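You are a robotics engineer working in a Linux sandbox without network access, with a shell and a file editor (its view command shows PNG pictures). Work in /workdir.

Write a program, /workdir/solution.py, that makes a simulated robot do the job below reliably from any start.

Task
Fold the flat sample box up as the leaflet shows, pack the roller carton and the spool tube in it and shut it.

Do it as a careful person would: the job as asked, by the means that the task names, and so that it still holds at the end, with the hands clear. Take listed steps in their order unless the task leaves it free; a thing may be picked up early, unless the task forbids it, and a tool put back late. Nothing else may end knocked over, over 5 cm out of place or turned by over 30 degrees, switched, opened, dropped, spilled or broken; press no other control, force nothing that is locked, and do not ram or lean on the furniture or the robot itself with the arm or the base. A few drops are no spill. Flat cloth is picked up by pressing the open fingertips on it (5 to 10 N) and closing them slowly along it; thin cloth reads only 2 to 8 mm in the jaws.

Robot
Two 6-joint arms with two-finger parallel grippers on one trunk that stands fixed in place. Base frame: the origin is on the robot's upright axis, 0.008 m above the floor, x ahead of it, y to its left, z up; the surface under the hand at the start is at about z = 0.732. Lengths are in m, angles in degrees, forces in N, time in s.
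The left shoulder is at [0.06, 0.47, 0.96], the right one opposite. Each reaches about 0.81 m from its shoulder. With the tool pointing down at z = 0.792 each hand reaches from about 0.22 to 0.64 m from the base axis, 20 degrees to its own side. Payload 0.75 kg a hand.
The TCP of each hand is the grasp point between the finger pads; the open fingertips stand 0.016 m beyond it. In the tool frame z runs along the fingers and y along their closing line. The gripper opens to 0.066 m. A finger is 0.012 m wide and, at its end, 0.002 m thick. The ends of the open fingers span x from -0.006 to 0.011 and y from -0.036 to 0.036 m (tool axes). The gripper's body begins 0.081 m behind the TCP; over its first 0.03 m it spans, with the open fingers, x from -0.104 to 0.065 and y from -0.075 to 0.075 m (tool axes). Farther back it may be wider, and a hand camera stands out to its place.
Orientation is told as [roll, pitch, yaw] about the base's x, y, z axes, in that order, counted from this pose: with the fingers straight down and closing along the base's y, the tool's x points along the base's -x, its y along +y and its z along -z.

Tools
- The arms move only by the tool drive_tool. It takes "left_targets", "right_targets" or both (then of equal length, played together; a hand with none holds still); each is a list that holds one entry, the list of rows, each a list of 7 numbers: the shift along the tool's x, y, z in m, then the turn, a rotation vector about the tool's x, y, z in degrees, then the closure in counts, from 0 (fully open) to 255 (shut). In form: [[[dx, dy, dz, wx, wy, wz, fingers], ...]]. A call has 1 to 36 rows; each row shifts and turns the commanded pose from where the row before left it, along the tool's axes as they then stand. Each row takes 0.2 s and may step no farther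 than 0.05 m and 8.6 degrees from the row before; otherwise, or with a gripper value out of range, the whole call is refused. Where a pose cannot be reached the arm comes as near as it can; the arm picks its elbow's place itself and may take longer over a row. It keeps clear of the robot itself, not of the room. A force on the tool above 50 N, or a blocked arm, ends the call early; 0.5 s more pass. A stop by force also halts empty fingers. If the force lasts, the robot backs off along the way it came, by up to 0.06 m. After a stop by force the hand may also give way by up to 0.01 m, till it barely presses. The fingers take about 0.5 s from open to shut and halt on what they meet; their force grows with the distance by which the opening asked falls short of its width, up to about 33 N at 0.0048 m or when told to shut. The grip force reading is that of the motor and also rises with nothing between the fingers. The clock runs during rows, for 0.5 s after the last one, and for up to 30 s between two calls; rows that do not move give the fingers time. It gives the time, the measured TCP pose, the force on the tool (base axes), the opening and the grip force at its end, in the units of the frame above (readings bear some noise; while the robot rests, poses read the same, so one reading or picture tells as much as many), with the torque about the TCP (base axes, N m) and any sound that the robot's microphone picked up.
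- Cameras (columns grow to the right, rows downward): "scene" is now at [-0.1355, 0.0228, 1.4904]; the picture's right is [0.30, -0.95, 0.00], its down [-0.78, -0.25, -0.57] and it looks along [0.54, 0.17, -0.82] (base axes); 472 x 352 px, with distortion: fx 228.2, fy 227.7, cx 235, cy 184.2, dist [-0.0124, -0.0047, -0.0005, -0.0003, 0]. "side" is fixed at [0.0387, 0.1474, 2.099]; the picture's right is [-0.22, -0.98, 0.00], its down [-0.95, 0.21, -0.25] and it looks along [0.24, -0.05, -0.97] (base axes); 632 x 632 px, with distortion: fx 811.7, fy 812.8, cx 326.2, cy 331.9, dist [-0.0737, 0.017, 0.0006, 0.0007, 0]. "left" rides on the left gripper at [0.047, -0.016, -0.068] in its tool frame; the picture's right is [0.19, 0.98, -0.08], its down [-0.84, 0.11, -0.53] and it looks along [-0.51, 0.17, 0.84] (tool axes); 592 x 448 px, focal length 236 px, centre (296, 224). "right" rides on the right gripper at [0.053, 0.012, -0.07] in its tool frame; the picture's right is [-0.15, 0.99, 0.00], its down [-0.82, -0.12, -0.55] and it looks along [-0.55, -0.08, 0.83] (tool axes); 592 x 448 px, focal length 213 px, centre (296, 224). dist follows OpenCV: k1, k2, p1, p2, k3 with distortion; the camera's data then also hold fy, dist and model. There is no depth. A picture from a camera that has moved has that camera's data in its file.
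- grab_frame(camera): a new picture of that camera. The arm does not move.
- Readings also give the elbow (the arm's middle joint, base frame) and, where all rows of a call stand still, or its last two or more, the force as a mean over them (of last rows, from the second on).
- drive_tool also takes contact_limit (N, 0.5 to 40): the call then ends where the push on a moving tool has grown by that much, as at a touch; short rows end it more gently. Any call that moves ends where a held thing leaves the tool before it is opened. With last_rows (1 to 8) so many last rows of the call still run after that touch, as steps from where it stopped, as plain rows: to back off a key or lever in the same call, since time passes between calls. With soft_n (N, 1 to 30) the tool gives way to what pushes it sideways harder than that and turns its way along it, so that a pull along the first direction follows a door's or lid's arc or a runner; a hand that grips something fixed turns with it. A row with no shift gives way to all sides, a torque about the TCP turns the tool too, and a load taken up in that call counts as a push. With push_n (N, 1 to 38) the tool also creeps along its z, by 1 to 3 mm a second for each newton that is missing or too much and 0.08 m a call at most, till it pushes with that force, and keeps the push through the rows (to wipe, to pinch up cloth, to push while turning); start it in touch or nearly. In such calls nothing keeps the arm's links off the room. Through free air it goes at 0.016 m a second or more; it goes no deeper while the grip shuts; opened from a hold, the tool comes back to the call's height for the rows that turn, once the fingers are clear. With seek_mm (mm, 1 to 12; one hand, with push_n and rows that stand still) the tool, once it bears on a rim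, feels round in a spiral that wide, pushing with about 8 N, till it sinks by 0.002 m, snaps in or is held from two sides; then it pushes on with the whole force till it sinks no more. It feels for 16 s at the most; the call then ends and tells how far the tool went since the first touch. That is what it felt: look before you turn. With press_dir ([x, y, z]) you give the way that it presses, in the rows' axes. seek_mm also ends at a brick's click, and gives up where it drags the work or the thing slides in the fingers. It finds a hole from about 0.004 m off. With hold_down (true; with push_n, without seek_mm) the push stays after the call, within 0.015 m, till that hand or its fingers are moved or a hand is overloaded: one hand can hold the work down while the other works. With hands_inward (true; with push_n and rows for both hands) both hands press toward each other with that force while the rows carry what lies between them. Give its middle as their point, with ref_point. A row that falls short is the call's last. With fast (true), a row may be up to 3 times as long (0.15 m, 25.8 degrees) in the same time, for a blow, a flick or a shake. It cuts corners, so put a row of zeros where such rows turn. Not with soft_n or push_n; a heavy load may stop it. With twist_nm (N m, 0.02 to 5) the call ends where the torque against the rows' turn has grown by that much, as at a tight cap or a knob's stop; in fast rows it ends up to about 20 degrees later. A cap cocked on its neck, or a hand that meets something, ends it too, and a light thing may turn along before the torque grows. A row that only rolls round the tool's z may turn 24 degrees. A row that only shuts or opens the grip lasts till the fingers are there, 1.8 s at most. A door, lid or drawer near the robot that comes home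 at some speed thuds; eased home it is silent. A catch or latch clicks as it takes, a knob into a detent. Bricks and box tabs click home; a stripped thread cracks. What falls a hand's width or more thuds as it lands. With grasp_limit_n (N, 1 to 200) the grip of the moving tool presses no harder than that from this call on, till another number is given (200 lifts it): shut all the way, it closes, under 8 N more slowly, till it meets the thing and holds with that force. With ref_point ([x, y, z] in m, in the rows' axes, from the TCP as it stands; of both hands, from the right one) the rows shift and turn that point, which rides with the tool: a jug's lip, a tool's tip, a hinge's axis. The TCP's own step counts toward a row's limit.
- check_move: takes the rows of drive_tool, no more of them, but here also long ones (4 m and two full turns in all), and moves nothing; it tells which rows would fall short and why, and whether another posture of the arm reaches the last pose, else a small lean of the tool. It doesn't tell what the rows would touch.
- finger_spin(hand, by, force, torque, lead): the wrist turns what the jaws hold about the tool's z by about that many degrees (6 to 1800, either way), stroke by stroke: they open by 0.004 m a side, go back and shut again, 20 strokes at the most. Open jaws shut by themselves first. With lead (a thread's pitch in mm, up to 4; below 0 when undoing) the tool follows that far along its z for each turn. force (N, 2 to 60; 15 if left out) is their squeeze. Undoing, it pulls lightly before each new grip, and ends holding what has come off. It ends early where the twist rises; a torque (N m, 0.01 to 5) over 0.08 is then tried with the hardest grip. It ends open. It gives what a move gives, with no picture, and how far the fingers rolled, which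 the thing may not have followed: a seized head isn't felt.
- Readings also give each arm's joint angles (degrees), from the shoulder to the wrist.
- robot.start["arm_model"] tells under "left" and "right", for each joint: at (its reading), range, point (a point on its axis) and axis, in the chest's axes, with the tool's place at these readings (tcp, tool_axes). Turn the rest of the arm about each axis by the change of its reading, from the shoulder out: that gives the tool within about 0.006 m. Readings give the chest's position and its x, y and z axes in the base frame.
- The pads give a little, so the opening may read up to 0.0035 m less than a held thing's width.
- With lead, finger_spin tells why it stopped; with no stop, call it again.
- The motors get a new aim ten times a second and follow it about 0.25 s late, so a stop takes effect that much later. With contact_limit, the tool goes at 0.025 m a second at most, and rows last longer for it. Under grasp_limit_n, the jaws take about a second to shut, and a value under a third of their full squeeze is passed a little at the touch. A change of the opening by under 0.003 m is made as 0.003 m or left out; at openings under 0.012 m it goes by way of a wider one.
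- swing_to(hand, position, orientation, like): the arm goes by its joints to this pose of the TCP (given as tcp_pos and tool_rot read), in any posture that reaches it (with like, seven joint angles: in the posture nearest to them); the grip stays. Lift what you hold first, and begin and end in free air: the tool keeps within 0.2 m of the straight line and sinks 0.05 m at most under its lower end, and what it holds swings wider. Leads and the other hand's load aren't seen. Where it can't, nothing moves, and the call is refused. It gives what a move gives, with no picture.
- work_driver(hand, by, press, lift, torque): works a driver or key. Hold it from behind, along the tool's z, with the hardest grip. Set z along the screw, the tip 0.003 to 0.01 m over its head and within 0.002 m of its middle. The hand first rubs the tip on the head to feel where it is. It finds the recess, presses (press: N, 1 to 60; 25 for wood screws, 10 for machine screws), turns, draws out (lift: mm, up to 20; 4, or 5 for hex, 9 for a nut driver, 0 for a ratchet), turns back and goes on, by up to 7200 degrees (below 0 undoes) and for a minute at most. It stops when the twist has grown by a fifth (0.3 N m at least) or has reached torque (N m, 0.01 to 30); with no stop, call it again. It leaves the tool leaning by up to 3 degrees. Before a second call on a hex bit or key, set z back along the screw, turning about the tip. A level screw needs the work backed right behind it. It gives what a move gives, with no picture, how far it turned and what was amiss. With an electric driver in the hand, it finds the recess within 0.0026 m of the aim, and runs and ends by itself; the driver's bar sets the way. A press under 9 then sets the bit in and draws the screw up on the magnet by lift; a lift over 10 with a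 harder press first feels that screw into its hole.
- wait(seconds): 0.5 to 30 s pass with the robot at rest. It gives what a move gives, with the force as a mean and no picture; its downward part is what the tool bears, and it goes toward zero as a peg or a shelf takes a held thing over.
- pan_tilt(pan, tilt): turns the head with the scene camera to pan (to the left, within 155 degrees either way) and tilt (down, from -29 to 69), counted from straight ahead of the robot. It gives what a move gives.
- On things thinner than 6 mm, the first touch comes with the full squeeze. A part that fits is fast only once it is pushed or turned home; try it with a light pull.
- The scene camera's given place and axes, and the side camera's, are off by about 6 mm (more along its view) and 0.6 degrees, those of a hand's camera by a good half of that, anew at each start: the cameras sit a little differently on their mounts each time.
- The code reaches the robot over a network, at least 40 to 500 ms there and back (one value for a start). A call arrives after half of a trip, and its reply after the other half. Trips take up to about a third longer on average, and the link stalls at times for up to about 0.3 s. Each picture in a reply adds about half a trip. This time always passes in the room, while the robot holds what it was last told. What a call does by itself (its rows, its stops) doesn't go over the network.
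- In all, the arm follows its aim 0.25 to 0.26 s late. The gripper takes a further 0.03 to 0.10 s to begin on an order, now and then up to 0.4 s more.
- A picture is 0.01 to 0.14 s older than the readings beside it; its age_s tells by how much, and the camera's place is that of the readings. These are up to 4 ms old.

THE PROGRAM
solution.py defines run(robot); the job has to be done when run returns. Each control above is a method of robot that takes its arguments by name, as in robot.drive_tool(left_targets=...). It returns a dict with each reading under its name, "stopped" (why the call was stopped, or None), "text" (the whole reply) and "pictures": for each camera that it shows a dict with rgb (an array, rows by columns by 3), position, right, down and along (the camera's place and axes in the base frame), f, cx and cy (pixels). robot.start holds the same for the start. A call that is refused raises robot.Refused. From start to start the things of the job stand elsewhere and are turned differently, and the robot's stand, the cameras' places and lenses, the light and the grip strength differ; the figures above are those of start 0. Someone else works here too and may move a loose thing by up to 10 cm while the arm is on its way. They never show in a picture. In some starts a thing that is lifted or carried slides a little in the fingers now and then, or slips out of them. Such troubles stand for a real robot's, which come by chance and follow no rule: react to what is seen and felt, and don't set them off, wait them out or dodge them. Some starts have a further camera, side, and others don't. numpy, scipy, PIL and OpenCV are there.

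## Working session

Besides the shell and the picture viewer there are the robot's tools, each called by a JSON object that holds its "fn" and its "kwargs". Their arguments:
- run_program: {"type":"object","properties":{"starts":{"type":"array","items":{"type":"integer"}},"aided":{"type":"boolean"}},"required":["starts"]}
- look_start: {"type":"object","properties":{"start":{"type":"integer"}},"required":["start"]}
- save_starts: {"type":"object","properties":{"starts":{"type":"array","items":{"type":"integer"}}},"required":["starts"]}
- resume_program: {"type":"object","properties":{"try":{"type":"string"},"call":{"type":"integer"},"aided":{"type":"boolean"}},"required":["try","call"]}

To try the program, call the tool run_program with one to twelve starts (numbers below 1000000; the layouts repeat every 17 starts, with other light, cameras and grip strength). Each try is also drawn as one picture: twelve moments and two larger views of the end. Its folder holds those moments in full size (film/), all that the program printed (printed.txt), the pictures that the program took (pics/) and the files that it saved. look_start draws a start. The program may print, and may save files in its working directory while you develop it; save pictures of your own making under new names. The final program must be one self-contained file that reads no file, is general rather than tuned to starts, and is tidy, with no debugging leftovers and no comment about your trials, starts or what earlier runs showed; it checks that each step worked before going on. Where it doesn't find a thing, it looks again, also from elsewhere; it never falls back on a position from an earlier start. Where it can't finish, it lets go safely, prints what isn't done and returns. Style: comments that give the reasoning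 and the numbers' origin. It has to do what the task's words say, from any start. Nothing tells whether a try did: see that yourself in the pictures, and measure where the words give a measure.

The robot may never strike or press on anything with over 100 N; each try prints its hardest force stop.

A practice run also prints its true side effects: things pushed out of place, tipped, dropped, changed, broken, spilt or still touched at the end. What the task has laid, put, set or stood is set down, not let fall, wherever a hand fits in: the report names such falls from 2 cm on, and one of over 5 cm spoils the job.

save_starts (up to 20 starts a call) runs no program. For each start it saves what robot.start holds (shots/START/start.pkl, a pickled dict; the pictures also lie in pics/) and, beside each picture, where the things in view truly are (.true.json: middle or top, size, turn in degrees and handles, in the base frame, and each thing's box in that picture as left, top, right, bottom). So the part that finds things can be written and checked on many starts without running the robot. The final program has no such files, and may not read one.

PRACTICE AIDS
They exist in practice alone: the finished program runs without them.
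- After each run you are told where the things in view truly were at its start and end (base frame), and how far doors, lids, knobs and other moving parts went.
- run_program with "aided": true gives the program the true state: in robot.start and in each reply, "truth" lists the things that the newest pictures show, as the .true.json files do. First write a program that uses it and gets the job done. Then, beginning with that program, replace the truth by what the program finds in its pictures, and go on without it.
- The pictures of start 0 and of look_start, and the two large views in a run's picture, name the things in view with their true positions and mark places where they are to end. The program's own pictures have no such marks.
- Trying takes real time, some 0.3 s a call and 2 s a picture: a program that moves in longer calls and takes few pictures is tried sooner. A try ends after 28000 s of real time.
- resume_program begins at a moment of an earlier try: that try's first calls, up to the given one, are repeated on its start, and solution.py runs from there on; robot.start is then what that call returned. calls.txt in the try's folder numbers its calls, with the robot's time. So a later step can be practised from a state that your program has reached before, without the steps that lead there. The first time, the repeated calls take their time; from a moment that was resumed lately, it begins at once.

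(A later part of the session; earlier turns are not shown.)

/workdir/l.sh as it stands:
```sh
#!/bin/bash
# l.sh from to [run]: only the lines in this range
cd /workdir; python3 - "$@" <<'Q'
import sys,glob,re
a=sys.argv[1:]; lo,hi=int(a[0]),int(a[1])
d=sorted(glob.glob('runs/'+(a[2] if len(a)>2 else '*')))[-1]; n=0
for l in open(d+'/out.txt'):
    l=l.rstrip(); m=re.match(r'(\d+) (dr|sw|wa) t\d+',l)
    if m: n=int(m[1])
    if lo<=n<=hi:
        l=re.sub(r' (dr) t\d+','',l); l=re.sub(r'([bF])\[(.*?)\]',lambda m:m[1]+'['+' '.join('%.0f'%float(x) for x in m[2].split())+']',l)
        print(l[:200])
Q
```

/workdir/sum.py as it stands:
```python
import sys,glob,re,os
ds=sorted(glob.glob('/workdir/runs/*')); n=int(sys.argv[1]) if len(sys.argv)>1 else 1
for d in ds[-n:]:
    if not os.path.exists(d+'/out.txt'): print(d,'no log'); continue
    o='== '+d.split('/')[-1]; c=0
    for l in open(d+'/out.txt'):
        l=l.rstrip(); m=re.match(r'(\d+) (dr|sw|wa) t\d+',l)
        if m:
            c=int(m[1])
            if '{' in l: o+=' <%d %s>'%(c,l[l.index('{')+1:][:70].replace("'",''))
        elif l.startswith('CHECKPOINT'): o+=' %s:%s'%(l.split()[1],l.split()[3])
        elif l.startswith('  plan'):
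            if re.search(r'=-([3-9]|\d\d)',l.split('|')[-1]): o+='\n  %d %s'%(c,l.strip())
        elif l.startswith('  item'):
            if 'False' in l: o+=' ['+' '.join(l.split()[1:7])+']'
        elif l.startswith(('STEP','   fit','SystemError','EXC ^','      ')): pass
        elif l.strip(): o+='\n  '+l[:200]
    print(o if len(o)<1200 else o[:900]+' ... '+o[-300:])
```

{"fn": "run_program", "kwargs": {"starts": [10,11,13,24,26,48,49,36], "aided": true}}

```text
start 10: the program ran to its end; ended at 560 s after 233 calls; force stops 3, the hardest at 52 N; side effects: sample box left side is still touched; picture: runs/057_start10/film.png
truly, at the start (base frame, m): flat sample box middle [0.424, -0.06, 0.74], turned 171.0 degrees; roller carton middle [0.443, 0.253, 0.748], turned 38.0 degrees; flat sample box inside top [0.424, -0.062, 0.741], turned 171.0 degrees; spool tube middle [0.319, 0.177, 0.749], turned 81.0 degrees; flat sample box right side middle [0.314, -0.043, 0.74], turned to 0.0 degrees (shut 90.0, open 0.0); flat sample box right back ear middle [0.3, -0.14, 0.74], turned to 0.0 degrees (shut 90.0, open 0.0); flat sample box right front ear middle [0.33, 0.056, 0.74], turned to -0.0 degrees (shut 90.0, open 0.0); flat sample box back wall middle [0.409, -0.157, 0.74], turned to -0.0 degrees (shut 90.0, open 0.0); flat sample box right lid wing middle [0.295, -0.237, 0.74], turned to 0.0 degrees (shut 90.0, open 0.0); flat sample box front wall middle [0.439, 0.037, 0.74], turned to -0.0 degrees (shut 90.0, open 0.0); flat sample box wall top middle [0.443, 0.064, 0.74], turned to -0.0 degrees (shut 90.0, open 0.0); flat sample box lid middle [0.395, -0.249, 0.74], turned to 0.0 degrees (shut 90.0, open 0.0); flat sample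 box inner wall middle [0.447, 0.091, 0.74], turned to 0.0 degrees (shut 90.0, open 0.0); flat sample box left side middle [0.533, -0.077, 0.74], turned to 0.0 degrees (shut 90.0, open 0.0); flat sample box left back ear middle [0.518, -0.173, 0.74], turned to 0.0 degrees (shut 90.0, open 0.0); flat sample box left front ear middle [0.548, 0.022, 0.74], turned to -0.0 degrees (shut 90.0, open 0.0)
truly, at the end (base frame, m): flat sample box middle [0.315, -0.023, 0.74], turned 174.0 degrees; roller carton middle [0.464, 0.331, 0.748], turned 119.0 degrees; flat sample box inside top [0.315, -0.024, 0.741], turned 174.0 degrees; spool tube middle [0.328, 0.294, 0.749], turned -151.0 degrees; flat sample box left side middle [0.42, -0.033, 0.756], turned to 40.5 degrees (shut 90.0, open 0.0); flat sample box left back ear middle [0.409, -0.131, 0.756], turned to 0.4 degrees (shut 90.0, open 0.0); flat sample box left front ear middle [0.43, 0.066, 0.756], turned to 0.2 degrees (shut 90.0, open 0.0); flat sample box back wall middle [0.305, -0.12, 0.74], turned to 0.1 degrees (shut 90.0, open 0.0); flat sample box front wall middle [0.325, 0.075, 0.74], turned to 0.5 degrees (shut 90.0, open 0.0); flat sample box left lid wing middle [0.395, -0.226, 0.74], turned to 0.0 degrees (shut 90.0, open 0.0); flat sample box wall top middle [0.328, 0.102, 0.74], turned to -0.0 degrees (shut 90.0, open 0.0); flat sample box right side middle [0.223, -0.013, 0.763], turned to 74.3 degrees (shut 90.0, open 0.0); flat sample box lid middle [0.296, -0.213, 0.74], turned to -0.1 degrees (shut 90.0, open 0.0); flat sample box inner wall middle [0.331, 0.129, 0.741], turned to -0.0 degrees (shut 90.0, open 0.0); flat sample box right back ear middle [0.213, -0.11, 0.763], turned to 0.1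 degrees (shut 90.0, open 0.0); flat sample box right front ear middle [0.233, 0.086, 0.763], turned to -0.0 degrees (shut 90.0, open 0.0)
truly, parts that move: flat sample box right side turns from 90 (shut) to 0 (open) degrees: 0 at the start, 0 to 127.8 on the way, 74.3 at the end; flat sample box right back ear turns from 90 (shut) to 0 (open) degrees: 0 at the start, 0 to 0.1 on the way, 0.1 at the end; flat sample box right front ear turns from 90 (shut) to 0 (open) degrees: -0 at the start, -0 to -0 on the way, -0 at the end; flat sample box back wall turns from 90 (shut) to 0 (open) degrees: -0 at the start, -0.2 to 0.3 on the way, 0.1 at the end; flat sample box right lid wing turns from 90 (shut) to 0 (open) degrees: 0 at the start, 0 to 0.1 on the way, 0.1 at the end; flat sample box front wall turns from 90 (shut) to 0 (open) degrees: -0 at the start, -0 to 0.5 on the way, 0.5 at the end; flat sample box wall top turns from 90 (shut) to 0 (open) degrees: -0 at the start, -0 to -0 on the way, -0 at the end; flat sample box lid turns from 90 (shut) to 0 (open) degrees: 0 at the start, -0.2 to 0 on the way, -0.1 at the end
EXC

start 11: the program ran to its end; ended at 800 s after 364 calls; force stops 1, the hardest at 52 N; side effects: the hand isn't clear of sample box; picture: runs/057_start11/film.png
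truly, at the start (base frame, m): flat sample box middle [0.424, -0.187, 0.741], turned 178.0 degrees; roller carton middle [0.559, 0.043, 0.75], turned -113.0 degrees; flat sample box inside top [0.424, -0.188, 0.743], turned 178.0 degrees; spool tube middle [0.341, 0.074, 0.751], turned -58.0 degrees; flat sample box back wall middle [0.42, -0.285, 0.741], turned to -0.0 degrees (shut 90.0, open 0.0); flat sample box left back ear middle [0.531, -0.288, 0.741], turned to 0.0 degrees (shut 90.0, open 0.0); leaflet middle [0.676, -0.291, 0.873], turned -101.0 degrees; flat sample box left side middle [0.535, -0.191, 0.741], turned to 0.0 degrees (shut 90.0, open 0.0); flat sample box lid middle [0.417, -0.378, 0.741], turned to 0.0 degrees (shut 90.0, open 0.0); flat sample box left lid wing middle [0.517, -0.385, 0.741], turned to 0.0 degrees (shut 90.0, open 0.0); flat sample box right back ear middle [0.31, -0.28, 0.741], turned to 0.0 degrees (shut 90.0, open 0.0); flat sample box right side middle [0.314, -0.182, 0.741], turned to 0.0 degrees (shut 90.0, open 0.0); flat sample box right lid wing middle [0.317, -0.377, 0.741], turned to 0.0 degrees (shut 90.0, open 0.0); flat sample box front wall middle [0.428, -0.088, 0.741], turned to -0.0 degrees (shut 90.0, open 0.0); flat sample box lid flap middle [0.413, -0.466, 0.741], turned to 0.0 degrees (shut 90.0, open 0.0); flat sample box left front ear middle [0.539, -0.091, 0.741], turned to -0.0 degrees (shut 90.0, open 0.0)
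truly, at the end (base frame, m): flat sample box middle [0.395, -0.014, 0.741], turned 178.0 degrees; roller carton middle [0.537, 0.271, 0.75], turned -60.0 degrees; flat sample box inside top [0.395, -0.016, 0.743], turned 178.0 degrees; spool tube middle [0.361, 0.294, 0.751], turned 1.0 degrees; flat sample box right side middle [0.295, -0.01, 0.761], turned to 54.7 degrees (shut 90.0, open 0.0); flat sample box right front ear middle [0.317, 0.043, 0.775], turned to 125.1 degrees (shut 90.0, open 0.0); flat sample box right back ear middle [0.314, -0.084, 0.776], turned to 84.3 degrees (shut 90.0, open 0.0); flat sample box inner wall middle [0.398, 0.053, 0.766], turned to 90.6 degrees (shut 90.0, open 0.0); flat sample box wall top middle [0.398, 0.057, 0.789], turned to 89.7 degrees (shut 90.0, open 0.0); flat sample box front wall middle [0.399, 0.06, 0.766], turned to 89.4 degrees (shut 90.0, open 0.0); flat sample box back wall middle [0.391, -0.113, 0.741], turned to 0.0 degrees (shut 90.0, open 0.0); flat sample box left front ear middle [0.456, 0.054, 0.765], turned to 89.6 degrees (shut 90.0, open 0.0); flat sample box left back ear middle [0.452, -0.09, 0.765], turned to 84.7 degrees (shut 90.0, open 0.0); flat sample box left side middle [0.482, -0.018, 0.766], turned to 90.3 degrees (shut 90.0, open 0.0); flat sample box right lid wing middle [0.287, -0.204, 0.741], turned to 0.3 degrees (shut 90.0, open 0.0); flat sample box lid middle [0.387, -0.206, 0.741], turned to 0.0 degrees (shut 90.0, open 0.0)
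truly, parts that move: flat sample box back wall turns from 90 (shut) to 0 (open) degrees: -0 at the start, -1.6 to 2.4 on the way, 0 at the end; flat sample box left back ear turns from 90 (shut) to 0 (open) degrees: 0 at the start, 0 to 144.7 on the way, 84.7 at the end; flat sample box left side turns from 90 (shut) to 0 (open) degrees: 0 at the start, 0 to 123.3 on the way, 90.3 at the end; flat sample box lid turns from 90 (shut) to 0 (open) degrees: 0 at the start, -0.2 to 1.8 on the way, 0 at the end; flat sample box left lid wing turns from 90 (shut) to 0 (open) degrees: 0 at the start, 0 to 0.4 on the way, 0.4 at the end; flat sample box right back ear turns from 90 (shut) to 0 (open) degrees: 0 at the start, 0 to 144.3 on the way, 84.3 at the end; flat sample box right side turns from 90 (shut) to 0 (open) degrees: 0 at the start, 0 to 121.3 on the way, 54.7 at the end; flat sample box right lid wing turns from 90 (shut) to 0 (open) degrees: 0 at the start, 0 to 0.3 on the way, 0.3 at the end
EXC

start 13: the program ran to its end; ended at 1197 s after 501 calls; force stops 0; side effects: none; picture: runs/057_start13/film.png
truly, at the start (base frame, m): flat sample box middle [0.42, -0.037, 0.735], turned 148.0 degrees; roller carton middle [0.435, 0.181, 0.744], turned 43.0 degrees; flat sample box inside top [0.419, -0.038, 0.737], turned 148.0 degrees; spool tube middle [0.6, 0.228, 0.745], turned 26.0 degrees; flat sample box back wall middle [0.367, -0.12, 0.735], turned to -0.0 degrees (shut 90.0, open 0.0); flat sample box right back ear middle [0.274, -0.061, 0.735], turned to 0.0 degrees (shut 90.0, open 0.0); flat sample box lid middle [0.318, -0.199, 0.735], turned to 0.0 degrees (shut 90.0, open 0.0); flat sample box right lid wing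 middle [0.231, -0.148, 0.735], turned to 0.0 degrees (shut 90.0, open 0.0); flat sample box right side middle [0.326, 0.022, 0.735], turned to 0.0 degrees (shut 90.0, open 0.0); flat sample box left back ear middle [0.461, -0.178, 0.735], turned to 0.0 degrees (shut 90.0, open 0.0); flat sample box left lid wing middle [0.401, -0.254, 0.735], turned to 0.0 degrees (shut 90.0, open 0.0); flat sample box right front ear middle [0.379, 0.107, 0.735], turned to -0.0 degrees (shut 90.0, open 0.0); flat sample box lid flap middle [0.271, -0.274, 0.735], turned to 0.0 degrees (shut 90.0, open 0.0); flat sample box left side middle [0.513, -0.095, 0.735], turned to 0.0 degrees (shut 90.0, open 0.0); flat sample box inner wall middle [0.501, 0.093, 0.735], turned to 0.0 degrees (shut 90.0, open 0.0); flat sample box front wall middle [0.472, 0.047, 0.735], turned to -0.0 degrees (shut 90.0, open 0.0)
truly, at the end (base frame, m): flat sample box middle [0.382, -0.002, 0.735], turned 175.0 degrees; roller carton middle [0.382, 0.013, 0.747], turned -5.0 degrees; flat sample box inside top [0.382, -0.004, 0.737], turned 175.0 degrees; spool tube middle [0.6, 0.228, 0.745], turned 26.0 degrees; flat sample box wall top middle [0.388, 0.069, 0.783], turned to 89.9 degrees (shut 90.0, open 0.0); flat sample box lid flap middle [0.364, -0.214, 0.877], turned to 52.2 degrees (shut 90.0, open 0.0); flat sample box inner wall middle [0.388, 0.065, 0.759], turned to 89.2 degrees (shut 90.0, open 0.0); flat sample box front wall middle [0.388, 0.072, 0.759], turned to 89.4 degrees (shut 90.0, open 0.0); flat sample box right lid wing middle [0.282, -0.147, 0.827], turned to 72.2 degrees (shut 90.0, open 0.0); flat sample box left front ear middle [0.445, 0.064, 0.759], turned to 89.6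 degrees (shut 90.0, open 0.0); flat sample box right front ear middle [0.33, 0.074, 0.76], turned to 89.6 degrees (shut 90.0, open 0.0); flat sample box left side middle [0.468, -0.009, 0.759], turned to 89.8 degrees (shut 90.0, open 0.0); flat sample box right side middle [0.295, 0.005, 0.759], turned to 89.2 degrees (shut 90.0, open 0.0); flat sample box left back ear middle [0.435, -0.079, 0.759], turned to 86.0 degrees (shut 90.0, open 0.0); flat sample box right back ear middle [0.316, -0.07, 0.759], turned to 85.3 degrees (shut 90.0, open 0.0); flat sample box left lid wing middle [0.456, -0.162, 0.827], turned to 72.4 degrees (shut 90.0, open 0.0)
truly, parts that move: flat sample box back wall turns from 90 (shut) to 0 (open) degrees: -0 at the start, -1.4 to 90.5 on the way, 41.1 at the end; flat sample box right back ear turns from 90 (shut) to 0 (open) degrees: 0 at the start, 0 to 144.9 on the way, 85.3 at the end; flat sample box lid turns from 90 (shut) to 0 (open) degrees: 0 at the start, -0.7 to 14.3 on the way, 0.1 at the end; flat sample box right lid wing turns from 90 (shut) to 0 (open) degrees: 0 at the start, -0.6 to 123.9 on the way, 72.2 at the end; flat sample box right side turns from 90 (shut) to 0 (open) degrees: 0 at the start, 0 to 128.9 on the way, 89.2 at the end; flat sample box left back ear turns from 90 (shut) to 0 (open) degrees: 0 at the start, -0.5 to 144.5 on the way, 86 at the end; flat sample box left lid wing turns from 90 (shut) to 0 (open) degrees: 0 at the start, 0 to 124.4 on the way, 72.4 at the end; flat sample box right front ear turns from 90 (shut) to 0 (open) degrees: -0 at the start, -0 to 129.9 on the way, 89.6 at the end
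EXC

start 24: the program ran to its end; ended at 1049 s after 421 calls; force stops 0; side effects: none; picture: runs/057_start24/film.png
truly, at the start (base frame, m): flat sample box middle [0.478, -0.097, 0.737], turned 176.0 degrees; roller carton middle [0.63, 0.241, 0.746], turned -93.0 degrees; flat sample box inside top [0.478, -0.099, 0.739], turned 176.0 degrees; spool tube middle [0.461, 0.215, 0.747], turned -34.0 degrees; flat sample box right side middle [0.368, -0.09, 0.737], turned to 0.0 degrees (shut 90.0, open 0.0); flat sample box right back ear middle [0.362, -0.187, 0.737], turned to 0.0 degrees (shut 90.0, open 0.0); flat sample box right front ear middle [0.375, 0.01, 0.737], turned to -0.0 degrees (shut 90.0, open 0.0); flat sample box back wall middle [0.472, -0.195, 0.737], turned to -0.0 degrees (shut 90.0, open 0.0); flat sample box right lid wing middle [0.365, -0.284, 0.737], turned to 0.0 degrees (shut 90.0, open 0.0); flat sample box front wall middle [0.485, 0.001, 0.737], turned to -0.0 degrees (shut 90.0, open 0.0); flat sample box wall top middle [0.487, 0.028, 0.737], turned to -0.0 degrees (shut 90.0, open 0.0); flat sample box lid middle [0.465, -0.288, 0.737], turned to 0.0 degrees (shut 90.0, open 0.0); flat sample box inner wall middle [0.489, 0.055, 0.737], turned to 0.0 degrees (shut 90.0, open 0.0); flat sample box left side middle [0.589, -0.105, 0.737], turned to 0.0 degrees (shut 90.0, open 0.0); flat sample box left back ear middle [0.582, -0.202, 0.737], turned to 0.0 degrees (shut 90.0, open 0.0); flat sample box left front ear middle [0.596, -0.005, 0.737], turned to -0.0 degrees (shut 90.0, open 0.0)
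truly, at the end (base frame, m): flat sample box middle [0.314, -0.109, 0.737], turned 176.0 degrees; roller carton middle [0.313, -0.094, 0.749], turned 175.0 degrees; flat sample box inside top [0.314, -0.111, 0.739], turned 176.0 degrees; spool tube middle [0.457, 0.306, 0.747], turned 1.0 degrees; flat sample box lid flap middle [0.298, -0.315, 0.885], turned to 51.0 degrees (shut 90.0, open 0.0); flat sample box lid middle [0.302, -0.268, 0.817], turned to 3.5 degrees (shut 90.0, open 0.0); flat sample box left lid wing middle [0.39, -0.265, 0.831], turned to 72.6 degrees (shut 90.0, open 0.0); flat sample box right lid wing middle [0.216, -0.251, 0.831], turned to 72.3 degrees (shut 90.0, open 0.0); flat sample box left back ear middle [0.368, -0.186, 0.761], turned to 85.3 degrees (shut 90.0, open 0.0); flat sample box right back ear middle [0.249, -0.177, 0.761], turned to 85.3 degrees (shut 90.0, open 0.0); flat sample box back wall middle [0.307, -0.201, 0.753], turned to 41.0 degrees (shut 90.0, open 0.0); flat sample box wall top middle [0.32, -0.038, 0.785], turned to 88.6 degrees (shut 90.0, open 0.0); flat sample box left side middle [0.401, -0.116, 0.761], turned to 89.2 degrees (shut 90.0, open 0.0); flat sample box right side middle [0.228, -0.102, 0.761], turned to 89.2 degrees (shut 90.0, open 0.0); flat sample box inner wall middle [0.319, -0.042, 0.762], turned to 90.5 degrees (shut 90.0, open 0.0); flat sample box front wall middle [0.32, -0.035, 0.761], turned to 89.4 degrees (shut 90.0, open 0.0)
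truly, parts that move: flat sample box right side turns from 90 (shut) to 0 (open) degrees: 0 at the start, 0 to 121.3 on the way, 89.2 at the end; flat sample box right back ear turns from 90 (shut) to 0 (open) degrees: 0 at the start, 0 to 144.6 on the way, 85.3 at the end; flat sample box right front ear turns from 90 (shut) to 0 (open) degrees: -0 at the start, -0 to 129.5 on the way, 89.6 at the end; flat sample box back wall turns from 90 (shut) to 0 (open) degrees: -0 at the start, -1.2 to 90.6 on the way, 41 at the end; flat sample box right lid wing turns from 90 (shut) to 0 (open) degrees: 0 at the start, -0.7 to 124.2 on the way, 72.3 at the end; flat sample box front wall turns from 90 (shut) to 0 (open) degrees: -0 at the start, -0.3 to 90.9 on the way, 89.4 at the end; flat sample box wall top turns from 90 (shut) to 0 (open) degrees: -0 at the start, -0.1 to 97.7 on the way, 88.6 at the end; flat sample box lid turns from 90 (shut) to 0 (open) degrees: 0 at the start, -0.2 to 15.7 on the way, 3.5 at the end
EXC

start 26: the program ran to its end; ended at 1349 s after 479 calls; force stops 0; side effects: none; picture: runs/057_start26/film.png
truly, at the start (base frame, m): flat sample box middle [0.461, -0.133, 0.743], turned 167.0 degrees; roller carton middle [0.554, 0.09, 0.752], turned -32.0 degrees; flat sample box inside top [0.46, -0.134, 0.745], turned 167.0 degrees; spool tube middle [0.265, -0.004, 0.753], turned 107.0 degrees; flat sample box right front ear middle [0.375, -0.011, 0.743], turned to -0.0 degrees (shut 90.0, open 0.0); flat sample box lid middle [0.419, -0.319, 0.743], turned to 0.0 degrees (shut 90.0, open 0.0); flat sample box back wall middle [0.439, -0.229, 0.743], turned to -0.0 degrees (shut 90.0, open 0.0); flat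 sample box inner wall middle [0.494, 0.016, 0.743], turned to 0.0 degrees (shut 90.0, open 0.0); flat sample box wall top middle [0.488, -0.01, 0.743], turned to -0.0 degrees (shut 90.0, open 0.0); flat sample box right lid wing middle [0.32, -0.3, 0.743], turned to 0.0 degrees (shut 90.0, open 0.0); flat sample box right side middle [0.353, -0.108, 0.743], turned to 0.0 degrees (shut 90.0, open 0.0); flat sample box lid flap middle [0.399, -0.406, 0.743], turned to 0.0 degrees (shut 90.0, open 0.0); flat sample box front wall middle [0.482, -0.037, 0.743], turned to -0.0 degrees (shut 90.0, open 0.0); flat sample box left lid wing middle [0.516, -0.344, 0.743], turned to 0.0 degrees (shut 90.0, open 0.0); flat sample box right back ear middle [0.332, -0.204, 0.743], turned to 0.0 degrees (shut 90.0, open 0.0); flat sample box left back ear middle [0.547, -0.252, 0.743], turned to 0.0 degrees (shut 90.0, open 0.0)
truly, at the end (base frame, m): flat sample box middle [0.365, 0.015, 0.743], turned 164.0 degrees; roller carton middle [0.367, 0.031, 0.755], turned 164.0 degrees; flat sample box inside top [0.365, 0.014, 0.745], turned 164.0 degrees; spool tube middle [0.356, -0.022, 0.756], turned 165.0 degrees; flat sample box right back ear middle [0.288, -0.036, 0.768], turned to 89.7 degrees (shut 90.0, open 0.0); flat sample box back wall middle [0.345, -0.056, 0.767], turned to 90.2 degrees (shut 90.0, open 0.0); flat sample box left back ear middle [0.403, -0.069, 0.767], turned to 89.7 degrees (shut 90.0, open 0.0); flat sample box lid middle [0.364, 0.011, 0.79], turned to 90.7 degrees (shut 90.0, open 0.0); flat sample box right lid wing middle [0.285, 0.036, 0.772], turned to 87.7 degrees (shut 90.0, open 0.0); flat sample box right side middle [0.282, 0.039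, 0.767], turned to 89.3 degrees (shut 90.0, open 0.0); flat sample box right front ear middle [0.329, 0.099, 0.768], turned to 89.6 degrees (shut 90.0, open 0.0); flat sample box left lid wing middle [0.444, -0.009, 0.772], turned to 87.8 degrees (shut 90.0, open 0.0); flat sample box wall top middle [0.385, 0.084, 0.791], turned to 90.8 degrees (shut 90.0, open 0.0); flat sample box left side middle [0.448, -0.008, 0.767], turned to 89.9 degrees (shut 90.0, open 0.0); flat sample box front wall middle [0.386, 0.087, 0.767], turned to 89.4 degrees (shut 90.0, open 0.0)
truly, parts that move: flat sample box right front ear turns from 90 (shut) to 0 (open) degrees: -0 at the start, -0 to 129.4 on the way, 89.6 at the end; flat sample box lid turns from 90 (shut) to 0 (open) degrees: 0 at the start, -0.2 to 90.7 on the way, 90.7 at the end; flat sample box back wall turns from 90 (shut) to 0 (open) degrees: -0 at the start, -1.2 to 90.6 on the way, 90.2 at the end; flat sample box inner wall turns from 90 (shut) to 0 (open) degrees: 0 at the start, 0 to 111.5 on the way, 88.5 at the end; flat sample box wall top turns from 90 (shut) to 0 (open) degrees: -0 at the start, -0.1 to 97.5 on the way, 90.8 at the end; flat sample box right lid wing turns from 90 (shut) to 0 (open) degrees: 0 at the start, 0 to 123.7 on the way, 87.7 at the end; flat sample box right side turns from 90 (shut) to 0 (open) degrees: 0 at the start, 0 to 128.5 on the way, 89.3 at the end; flat sample box lid flap turns from 90 (shut) to 0 (open) degrees: 0 at the start, -10.8 to 104.4 on the way, 89.4 at the end
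DONE

start 48: the program ran to its end; ended at 1139 s after 435 calls; force stops 0; side effects: none; picture: runs/057_start48/film.png
truly, at the start (base frame, m): flat sample box middle [0.321, 0.046, 0.736], turned -170.0 degrees; roller carton middle [0.463, 0.329, 0.744], turned 140.0 degrees; flat sample box inside top [0.322, 0.044, 0.737], turned -170.0 degrees; spool tube middle [0.254, 0.283, 0.745], turned -157.0 degrees; flat sample box back wall middle [0.339, -0.051, 0.736], turned to -0.0 degrees (shut 90.0, open 0.0); flat sample box left back ear middle [0.448, -0.03, 0.736], turned to 0.0 degrees (shut 90.0, open 0.0); flat sample box left side middle [0.43, 0.066, 0.736], turned to 0.0 degrees (shut 90.0, open 0.0); flat sample box lid middle [0.356, -0.142, 0.736], turned to 0.0 degrees (shut 90.0, open 0.0); flat sample box right back ear middle [0.23, -0.07, 0.736], turned to 0.0 degrees (shut 90.0, open 0.0); flat sample box right side middle [0.212, 0.026, 0.736], turned to 0.0 degrees (shut 90.0, open 0.0); flat sample box left lid wing middle [0.455, -0.127, 0.736], turned to 0.0 degrees (shut 90.0, open 0.0); flat sample box front wall middle [0.303, 0.142, 0.736], turned to -0.0 degrees (shut 90.0, open 0.0); flat sample box right lid wing middle [0.258, -0.163, 0.736], turned to 0.0 degrees (shut 90.0, open 0.0); flat sample box left front ear middle [0.412, 0.164, 0.736], turned to -0.0 degrees (shut 90.0, open 0.0); flat sample box wall top middle [0.299, 0.169, 0.736], turned to -0.0 degrees (shut 90.0, open 0.0); flat sample box lid flap middle [0.372, -0.229, 0.736], turned to 0.0 degrees (shut 90.0, open 0.0)
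truly, at the end (base frame, m): flat sample box middle [0.358, 0.012, 0.736], turned 163.0 degrees; roller carton middle [0.359, 0.024, 0.747], turned -18.0 degrees; spool tube middle [0.344, -0.025, 0.748], turned -18.0 degrees; flat sample box right back ear middle [0.279, -0.038, 0.76], turned to 89.8 degrees (shut 90.0, open 0.0); flat sample box back wall middle [0.335, -0.059, 0.76], turned to 90.4 degrees (shut 90.0, open 0.0); flat sample box lid middle [0.356, 0.007, 0.783], turned to 90.7 degrees (shut 90.0, open 0.0); flat sample box right lid wing middle [0.278, 0.035, 0.764], turned to 87.7 degrees (shut 90.0, open 0.0); flat sample box right side middle [0.275, 0.038, 0.76], turned to 89.2 degrees (shut 90.0, open 0.0); flat sample box right front ear middle [0.324, 0.097, 0.76], turned to 89.6 degrees (shut 90.0, open 0.0); flat sample box left lid wing middle [0.436, -0.015, 0.764], turned to 87.7 degrees (shut 90.0, open 0.0); flat sample box left side middle [0.44, -0.014, 0.76], turned to 89.2 degrees (shut 90.0, open 0.0); flat sample box wall top middle [0.379, 0.079, 0.784], turned to 90.5 degrees (shut 90.0, open 0.0)
truly, parts that move: flat sample box back wall turns from 90 (shut) to 0 (open) degrees: -0 at the start, -1.7 to 90.5 on the way, 90.4 at the end; flat sample box left back ear turns from 90 (shut) to 0 (open) degrees: 0 at the start, -0.5 to 144.6 on the way, 90 at the end; flat sample box left side turns from 90 (shut) to 0 (open) degrees: 0 at the start, 0 to 129.5 on the way, 89.2 at the end; flat sample box lid turns from 90 (shut) to 0 (open) degrees: 0 at the start, -0.9 to 90.7 on the way, 90.7 at the end; flat sample box right back ear turns from 90 (shut) to 0 (open) degrees: 0 at the start, 0 to 144.4 on the way, 89.8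 at the end; flat sample box right side turns from 90 (shut) to 0 (open) degrees: 0 at the start, 0 to 121.8 on the way, 89.2 at the end; flat sample box left lid wing turns from 90 (shut) to 0 (open) degrees: 0 at the start, -0.8 to 123.8 on the way, 87.7 at the end; flat sample box front wall turns from 90 (shut) to 0 (open) degrees: -0 at the start, -0.5 to 91.4 on the way, 89.4 at the end
DONE

start 49: the program ran to its end; ended at 1125 s after 434 calls; force stops 0; side effects: none; picture: runs/057_start49/film.png
truly, at the start (base frame, m): flat sample box middle [0.48, 0.018, 0.751], turned -177.0 degrees; roller carton middle [0.578, 0.303, 0.759], turned -54.0 degrees; flat sample box inside top [0.48, 0.016, 0.752], turned -177.0 degrees; spool tube middle [0.332, 0.272, 0.76], turned -32.0 degrees; flat sample box right back ear middle [0.375, -0.086, 0.751], turned to 0.0 degrees (shut 90.0, open 0.0); flat sample box right side middle [0.369, 0.012, 0.751], turned to 0.0 degrees (shut 90.0, open 0.0); flat sample box back wall middle [0.485, -0.08, 0.751], turned to -0.0 degrees (shut 90.0, open 0.0); flat sample box right lid wing middle [0.39, -0.181, 0.751], turned to 0.0 degrees (shut 90.0, open 0.0); flat sample box right front ear middle [0.364, 0.112, 0.751], turned to -0.0 degrees (shut 90.0, open 0.0); flat sample box inner wall middle [0.472, 0.17, 0.751], turned to 0.0 degrees (shut 90.0, open 0.0); flat sample box lid middle [0.49, -0.173, 0.751], turned to 0.0 degrees (shut 90.0, open 0.0); flat sample box front wall middle [0.475, 0.116, 0.751], turned to -0.0 degrees (shut 90.0, open 0.0); flat sample box wall top middle [0.473, 0.143, 0.751], turned to -0.0 degrees (shut 90.0, open 0.0); flat sample box left back ear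 middle [0.595, -0.074, 0.751], turned to 0.0 degrees (shut 90.0, open 0.0); flat sample box left side middle [0.59, 0.023, 0.751], turned to 0.0 degrees (shut 90.0, open 0.0); flat sample box lid flap middle [0.494, -0.262, 0.751], turned to 0.0 degrees (shut 90.0, open 0.0)
truly, at the end (base frame, m): flat sample box middle [0.355, 0.016, 0.751], turned 164.0 degrees; roller carton middle [0.356, 0.03, 0.762], turned 163.0 degrees; flat sample box inside top [0.355, 0.015, 0.752], turned 164.0 degrees; spool tube middle [0.344, -0.022, 0.763], turned 163.0 degrees; flat sample box right back ear middle [0.278, -0.035, 0.775], turned to 89.6 degrees (shut 90.0, open 0.0); flat sample box back wall middle [0.334, -0.055, 0.775], turned to 89.7 degrees (shut 90.0, open 0.0); flat sample box left back ear middle [0.392, -0.068, 0.775], turned to 89.6 degrees (shut 90.0, open 0.0); flat sample box lid middle [0.354, 0.012, 0.797], turned to 91.7 degrees (shut 90.0, open 0.0); flat sample box right lid wing middle [0.275, 0.037, 0.779], turned to 87.8 degrees (shut 90.0, open 0.0); flat sample box right side middle [0.272, 0.041, 0.775], turned to 89.5 degrees (shut 90.0, open 0.0); flat sample box right front ear middle [0.32, 0.101, 0.775], turned to 89.6 degrees (shut 90.0, open 0.0); flat sample box left lid wing middle [0.434, -0.01, 0.779], turned to 87.7 degrees (shut 90.0, open 0.0); flat sample box wall top middle [0.375, 0.085, 0.799], turned to 90.4 degrees (shut 90.0, open 0.0); flat sample box left side middle [0.438, -0.008, 0.775], turned to 89.3 degrees (shut 90.0, open 0.0); flat sample box front wall middle [0.376, 0.088, 0.775], turned to 89.4 degrees (shut 90.0, open 0.0)
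truly, parts that move: flat sample box right back ear turns from 90 (shut) to 0 (open) degrees: 0 at the start, -0.3 to 144.2 on the way, 89.6 at the end; flat sample box right side turns from 90 (shut) to 0 (open) degrees: 0 at the start, 0 to 126.7 on the way, 89.5 at the end; flat sample box back wall turns from 90 (shut) to 0 (open) degrees: -0 at the start, -1.4 to 90.5 on the way, 89.7 at the end; flat sample box right lid wing turns from 90 (shut) to 0 (open) degrees: 0 at the start, 0 to 123.6 on the way, 87.8 at the end; flat sample box right front ear turns from 90 (shut) to 0 (open) degrees: -0 at the start, -0 to 129.4 on the way, 89.6 at the end; flat sample box inner wall turns from 90 (shut) to 0 (open) degrees: 0 at the start, 0 to 110.3 on the way, 88.8 at the end; flat sample box lid turns from 90 (shut) to 0 (open) degrees: 0 at the start, -0.7 to 91.7 on the way, 91.7 at the end; flat sample box front wall turns from 90 (shut) to 0 (open) degrees: -0 at the start, -0.7 to 90.6 on the way, 89.4 at the end
DONE

start 36: the program ran to its end; ended at 1334 s after 520 calls; force stops 0; side effects: none; picture: runs/057_start36/film.png
truly, at the start (base frame, m): flat sample box middle [0.258, -0.182, 0.736], turned 142.0 degrees; roller carton middle [0.405, 0.094, 0.744], turned -62.0 degrees; flat sample box inside top [0.257, -0.184, 0.737], turned 142.0 degrees; spool tube middle [0.468, -0.046, 0.745], turned -165.0 degrees; leaflet middle [0.506, -0.477, 0.867], turned -134.0 degrees; flat sample box left side middle [0.345, -0.251, 0.736], turned to 0.0 degrees (shut 90.0, open 0.0); flat sample box left front ear middle [0.407, -0.172, 0.736], turned to -0.0 degrees (shut 90.0, open 0.0); flat sample box right front ear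 middle [0.233, -0.035, 0.736], turned to -0.0 degrees (shut 90.0, open 0.0); flat sample box left back ear middle [0.284, -0.327, 0.736], turned to 0.0 degrees (shut 90.0, open 0.0); flat sample box inner wall middle [0.352, -0.062, 0.736], turned to 0.0 degrees (shut 90.0, open 0.0); flat sample box wall top middle [0.336, -0.084, 0.736], turned to -0.0 degrees (shut 90.0, open 0.0); flat sample box front wall middle [0.319, -0.105, 0.736], turned to -0.0 degrees (shut 90.0, open 0.0); flat sample box right side middle [0.171, -0.114, 0.736], turned to 0.0 degrees (shut 90.0, open 0.0); flat sample box left lid wing middle [0.217, -0.397, 0.736], turned to 0.0 degrees (shut 90.0, open 0.0); flat sample box back wall middle [0.197, -0.26, 0.736], turned to -0.0 degrees (shut 90.0, open 0.0); flat sample box lid middle [0.14, -0.333, 0.736], turned to 0.0 degrees (shut 90.0, open 0.0)
truly, at the end (base frame, m): flat sample box middle [0.362, 0.012, 0.736], turned 164.0 degrees; roller carton middle [0.364, 0.027, 0.747], turned 164.0 degrees; flat sample box inside top [0.362, 0.01, 0.737], turned 164.0 degrees; spool tube middle [0.35, -0.025, 0.748], turned 165.0 degrees; flat sample box back wall middle [0.342, -0.06, 0.76], turned to 89.3 degrees (shut 90.0, open 0.0); flat sample box left back ear middle [0.4, -0.073, 0.76], turned to 89.5 degrees (shut 90.0, open 0.0); leaflet middle [0.506, -0.477, 0.867], turned -134.0 degrees; flat sample box lid middle [0.361, 0.006, 0.783], turned to 90.9 degrees (shut 90.0, open 0.0); flat sample box right lid wing middle [0.282, 0.031, 0.765], turned to 87.7 degrees (shut 90.0, open 0.0); flat sample box right side middle [0.278, 0.035, 0.76], turned to 89.2 degrees (shut 90.0, open 0.0); flat sample box right front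 ear middle [0.326, 0.095, 0.76], turned to 89.6 degrees (shut 90.0, open 0.0); flat sample box left lid wing middle [0.441, -0.013, 0.765], turned to 87.7 degrees (shut 90.0, open 0.0); flat sample box left side middle [0.446, -0.012, 0.76], turned to 89.2 degrees (shut 90.0, open 0.0); flat sample box wall top middle [0.381, 0.08, 0.784], turned to 89.9 degrees (shut 90.0, open 0.0)
truly, parts that move: flat sample box left side turns from 90 (shut) to 0 (open) degrees: 0 at the start, 0 to 130.9 on the way, 89.2 at the end; flat sample box left front ear turns from 90 (shut) to 0 (open) degrees: -0 at the start, -0 to 128.4 on the way, 89.6 at the end; flat sample box right front ear turns from 90 (shut) to 0 (open) degrees: -0 at the start, -0 to 129.5 on the way, 89.6 at the end; flat sample box left back ear turns from 90 (shut) to 0 (open) degrees: 0 at the start, -1.2 to 143.9 on the way, 89.5 at the end; flat sample box inner wall turns from 90 (shut) to 0 (open) degrees: 0 at the start, 0 to 110.5 on the way, 89.2 at the end; flat sample box wall top turns from 90 (shut) to 0 (open) degrees: -0 at the start, -0.1 to 97.2 on the way, 89.9 at the end; flat sample box front wall turns from 90 (shut) to 0 (open) degrees: -0 at the start, -1 to 90.6 on the way, 89.4 at the end; flat sample box right side turns from 90 (shut) to 0 (open) degrees: 0 at the start, 0 to 124.7 on the way, 89.2 at the end
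DONE
```

```bash
cd /workdir; rm -rf src_057; cp -r src src_057; python3 sum.py 8
```

```text
== 057_start10 1:19 2:44 3:127
  157 plan take a side left 1 side- 1 40 0 | deck=-8 3s <166 stopped: stopped in row 9 (right hand): the force on the tool passe>
  MISHAP 166 stopped in row 9 (right hand): the force on the tool passed its limit at 52 N (the readings are from after the stop); the commanded pose is now the me @ second_side>raise_side>lever>move>dr <206 stopped: stopped in row 9 (right hand): the force on the tool passe>
  MISHAP 206 stopped in row 9 (right hand): the force on the tool passed its limit at 52 N (the readings are from after the stop); the commanded pose is now the me @ second_side>raise_side>lever>move>dr <233 stopped: stopped in row 13 (right hand): the force on the tool pass>
  MISHAP 233 stopped in row 13 (right hand): the force on the tool passed its limit at 50 N (the readings are from after the stop); the commanded pose is now the m @ second_side>raise_side>lever>move>dr
== 057_start11 1:18
  29 plan carry the roller carton right (1, -45, 10, -22) 41 0 | reach=-48 3s 2:55 3:146 <179 stopped: stopped in row 9 (right hand): the force on the tool passe>
  MISHAP 179 stopped in row 9 (right hand): the force on the tool passed its limit at 52 N (the readings are from after the stop); the commanded pose is now the me @ second_side>raise_side>lever>move>dr 4:239 5:272 6:300
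  300 plan take a side right 1 side+ -1 -20 -20 | other hand=-5 0s 7:320 <337 heard: click, click}> 8:348
  MISHAP 353 the fingers have missed a side @ raise_back>take_side
  MISHAP 364 the fingers have missed a side @ raise_back>take_side
== 057_start13 1:18 2:31
  MISHAP 161 a side does not stay up @ first_side>raise_side 3:206 4:272 5:305 6:333
  333 plan take a side right 1 side+ -1 -20 -20 | other hand=-5 0s 7:353 <371 heard: click, click}> 8:382 9:408 10:481
  MISHAP 495 there is no room to carry the roller carton @ pack>fetch>set_aside>carry>choose
  MISHAP 501 there is no room to carry the roller carton @ pack>fetch>set_aside>carry>choose
== 057_start24 1:18 2:31 3:102
  123 plan take a side left 0.3 side- -1 20 -20 | deck=-7 3s 4:167 <196 right hand out of reach, approached as far as the arm can: "row 1 (r> 5:203 6:232
  232 plan take a side right 1 side+ -1 -20 -30 | other hand=7 card=-3 0s 7:252 <270 heard: click, click}> 8:281 9:307 10:379
  MISHAP 409 there is no room to carry the roller carton @ pack>fetch>set_aside>carry>choose
  MISHAP 415 there is no room to carry the roller carton @ pack>fetch>set_aside>carry>choose
  MISHAP 421 there is no room to carry the roller carton @ pack>fetch>set_aside>carry>choose
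== 057_start26 1:18 2:43 3:112 4:179 5:212 6:240
  240 plan take a side right 1 side+ -1 -20 -20 | other hand=-5 card=15 0s 7:260 <295 heard: click, click}> 8:306 9:332 10:404 11:419 12:434 13:473
  DONE 0 back=90 lid=91 flap=89 wing+=88 wing-=88 top=91 inner=88
== 057_start36 1:18 2:59 3:129 4:210 5:263 6:291
  291 plan take a side right 1 side+ -1 -20 -30 | other hand=7 card=-3 0s 7:311 <328 heard: click, click}> 8:339 9:366 10:438 11:453 12:468 13:514
  DONE 0 back=89 lid=91 flap=89 wing+=88 wing-=88 top=90 inner=89
== 057_start48 1:18 2:19 3:85 4:150 5:184 6:212
  212 plan take a side right 1 side+ -1 -20 -20 | other hand=-5 0s 7:232 <251 heard: click, click}> 8:262 9:288 10:360 11:375 12:390 13:429
  DONE 0 back=90 lid=91 flap=90 wing+=88 wing-=88 top=90 inner=89
== 057_start49 1:18 2:31 3:103 4:167 5:202 6:230
  230 plan take a side right 1 side+ -1 -20 -30 | other hand=7 card=-3 0s 7:250 <268 heard: click, click}> 8:279 9:305 10:360 11:375 12:390 13:428
  DONE 0 back=90 lid=92 flap=88 wing+=88 wing-=88 top=90 inner=89
```

```bash
cd /workdir && ./l.sh 379 412 057_start24 | cut -c1-200 | grep -v "^   fit.*0\.[0-5]" | head -70; cat src/e_look.py | sed -n 1,400p | grep -n "def " 
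```

```text
379 wa t951
CHECKPOINT 10 057_start24 379 t951
STEP 10 pack the roller carton
  plan carry the roller carton left (-1, 15, 0, 22) 0 3.142 | reach=9 card=8 0s
380 L b[215 299 93] e[-0.1 4.4 -1.3] F[-7 2 -0] w64.1
  item 381 rolle left 1.003468975940006 0.93 1.00 [3.9 -4.3] -2
382 L b[228 277 35] e[0.4 1.3 0.7] F[-6 1 1] w64.1
  item 383 rolle left 1.0093633421976709 0.94 1.01 [2.9 -5.5] -2
384 L b[225 277 10] e[-1.4 1.9 3.1] F[2 0 2] w64.1
385 L b[223 276 5] e[-3.4 1.2 -1.3] F[-6 1 1] w46.2
386 L b[225 276 63] e[-1.3 1.0 -5.5] F[5 -1 -3] w46.2
387 L b[-22 15 66] e[-3.6 0.6 -2.7] F[-4 5 -2] w45.9 box [314 -84 738] -1 t1
388 L b[-19 14 11] e[-0.1 -0.3 1.0] F[-2 1 3] w45.9 box [315 -100 737] -4 t0 back=41 lid=3
389 L b[-37 14 79] e[0.3 -0.2 -0.2] F[3 -5 -2] w55.7 box [314 -109 737] -4 t0
390 L b[7 50 245] e[1.2 -0.2 0.1] F[1 -1 -2] w64.4
   fit left 0.89 [0.6 -2.1 0.9] -0.9
  item 393 rolle left 1.0146480221787681 0.95 1.01 [-2.2 -2.1] -1
  plan carry the roller carton right (-1, 0, 0, 0) 0 3.142 | reach=14 card=3 0s
394 L b[-84 564 241] e[-1.8 -1.5 -1.0] F[3 -0 1] w64.4
395 R b[58 130 96] e[-0.4 0.7 1.1] F[-4 -7 -0] w65.8
  item 396 rolle right 0.9986053803203839 0.96 1.00 [2.7 -3.4] -0
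397 R b[62 128 30] e[-0.9 -0.1 -2.4] F[-1 -2 1] w65.8
  item 398 rolle right 1.0020187144544452 0.94 1.00 [2.4 -2.9] 0
399 R b[63 129 5] e[0.1 0.7 0.2] F[1 0 1] w65.8
400 R b[63 128 1] e[0.1 -0.8 -3.6] F[0 0 2] w45.6
401 R b[62 126 60] e[-0.7 -1.7 -6.6] F[0 2 -5] w45.6
402 R b[2 14 63] e[-1.3 -0.3 -3.8] F[3 5 -4] w45.6
403 R b[2 13 63] e[-1.4 -0.6 -3.7] F[2 5 -5] w45.6
404 R b[2 14 6] e[-1.2 0.3 -1.1] F[1 0 -1] w45.6
405 R b[3 14 78] e[-0.4 0.3 -2.0] F[-0 1 -3] w55.7
406 R b[2 -53 247] e[-2.3 -1.5 -1.9] F[2 3 1] w65.8
   fit right 0.64 [0.8 -2.5 0.9] -0.8
   fit scene 0.71 [-0.6 -0.9 1.0] -1.7
   fit right 0.66 [1.0 -2.8 0.9] -0.8
   fit right 0.65 [1.1 -2.7 0.9] -0.8 wing-=55(72)
   fit right 0.68 [1.1 -2.8 0.9] -0.8 fe-=85(90)
   fit right 0.70 [1.0 -2.8 0.9] -0.9 fe-=85(90) wing-=19(72)
   fit scene 0.62 [1.1 -2.0 0.9] -0.8 fe-=85(90) wing-=19(72)
  item 409 rolle right 0.543959890662954 0.74 0.54 [-103.5 178.4] 86
MISHAP 409 there is no room to carry the roller carton @ pack>fetch>set_aside>carry>choose
410 R b[9 -64 316] e[0.1 1.6 -1.9] F[0 0 -2] w65.8
411 sw t1029 R b[6 -67 331] e[-2.3 -1.0 13.5] F[-3 -2 -3] w65.8
412 sw t1030 R b[-98 -198 239] e[-106.8 -132.7 -98.1] F[2 2 1] w65.8
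10:def placed(points, place, height):
15:def item_corners(name):
19:def rim(corners, count, width):
26:def clearance(zone, points):
32:def climb(score, x, steps, halvings):
52:    def __init__(self, pic, est):
59:    def of(self, image):
62:    def at(self, image, points):
67:    def on_level(self, height):
70:    def find_outline(self, image, outline, height, turns):
73:        def contrast(xy, turn, pairs):
86:def card_outline(est, pic, width):
95:def bench_outline(view, blank, beside_blank, height):
114:    def __init__(self, robot):
118:    def off_bench(self, points):
121:    def view(self, camera):
124:    def put_item(self, name, place):
130:    def find_item(self, name, view):
165:    def fit_item(self, name, view, rays, votes, seed):
169:        def covered(place):
187:    def find_box(self, view, turns, beyond=0.0):
197:    def area_votes(self, view):
206:    def edge_votes(self, view, frames):
220:    def area_score(self, areas):
224:    def match_silhouettes(self, areas, creases):
230:        def score(x):
238:    def make_out(self, views):
248:        def fit(handicap=0):
273:    def try_fit(self, views, least=0.6):
284:    def look(self, *cameras):
294:    def viewpoint(self, hand, target, distance, lean, heading, spin):
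302:    def go_and_view(self, hand, target, distance=0.29, lean=15, spin=None):
304:        def pose(_, farther, *way):
307:        def dislike(_, farther, its_lean, heading, its_spin):
316:    def inspect(self, hand, y=-20, leans=(15, 0, 35)):
331:    def calibrate(self, hand, ways):
344:    def survey(self):
365:    def locate(self, name):
```

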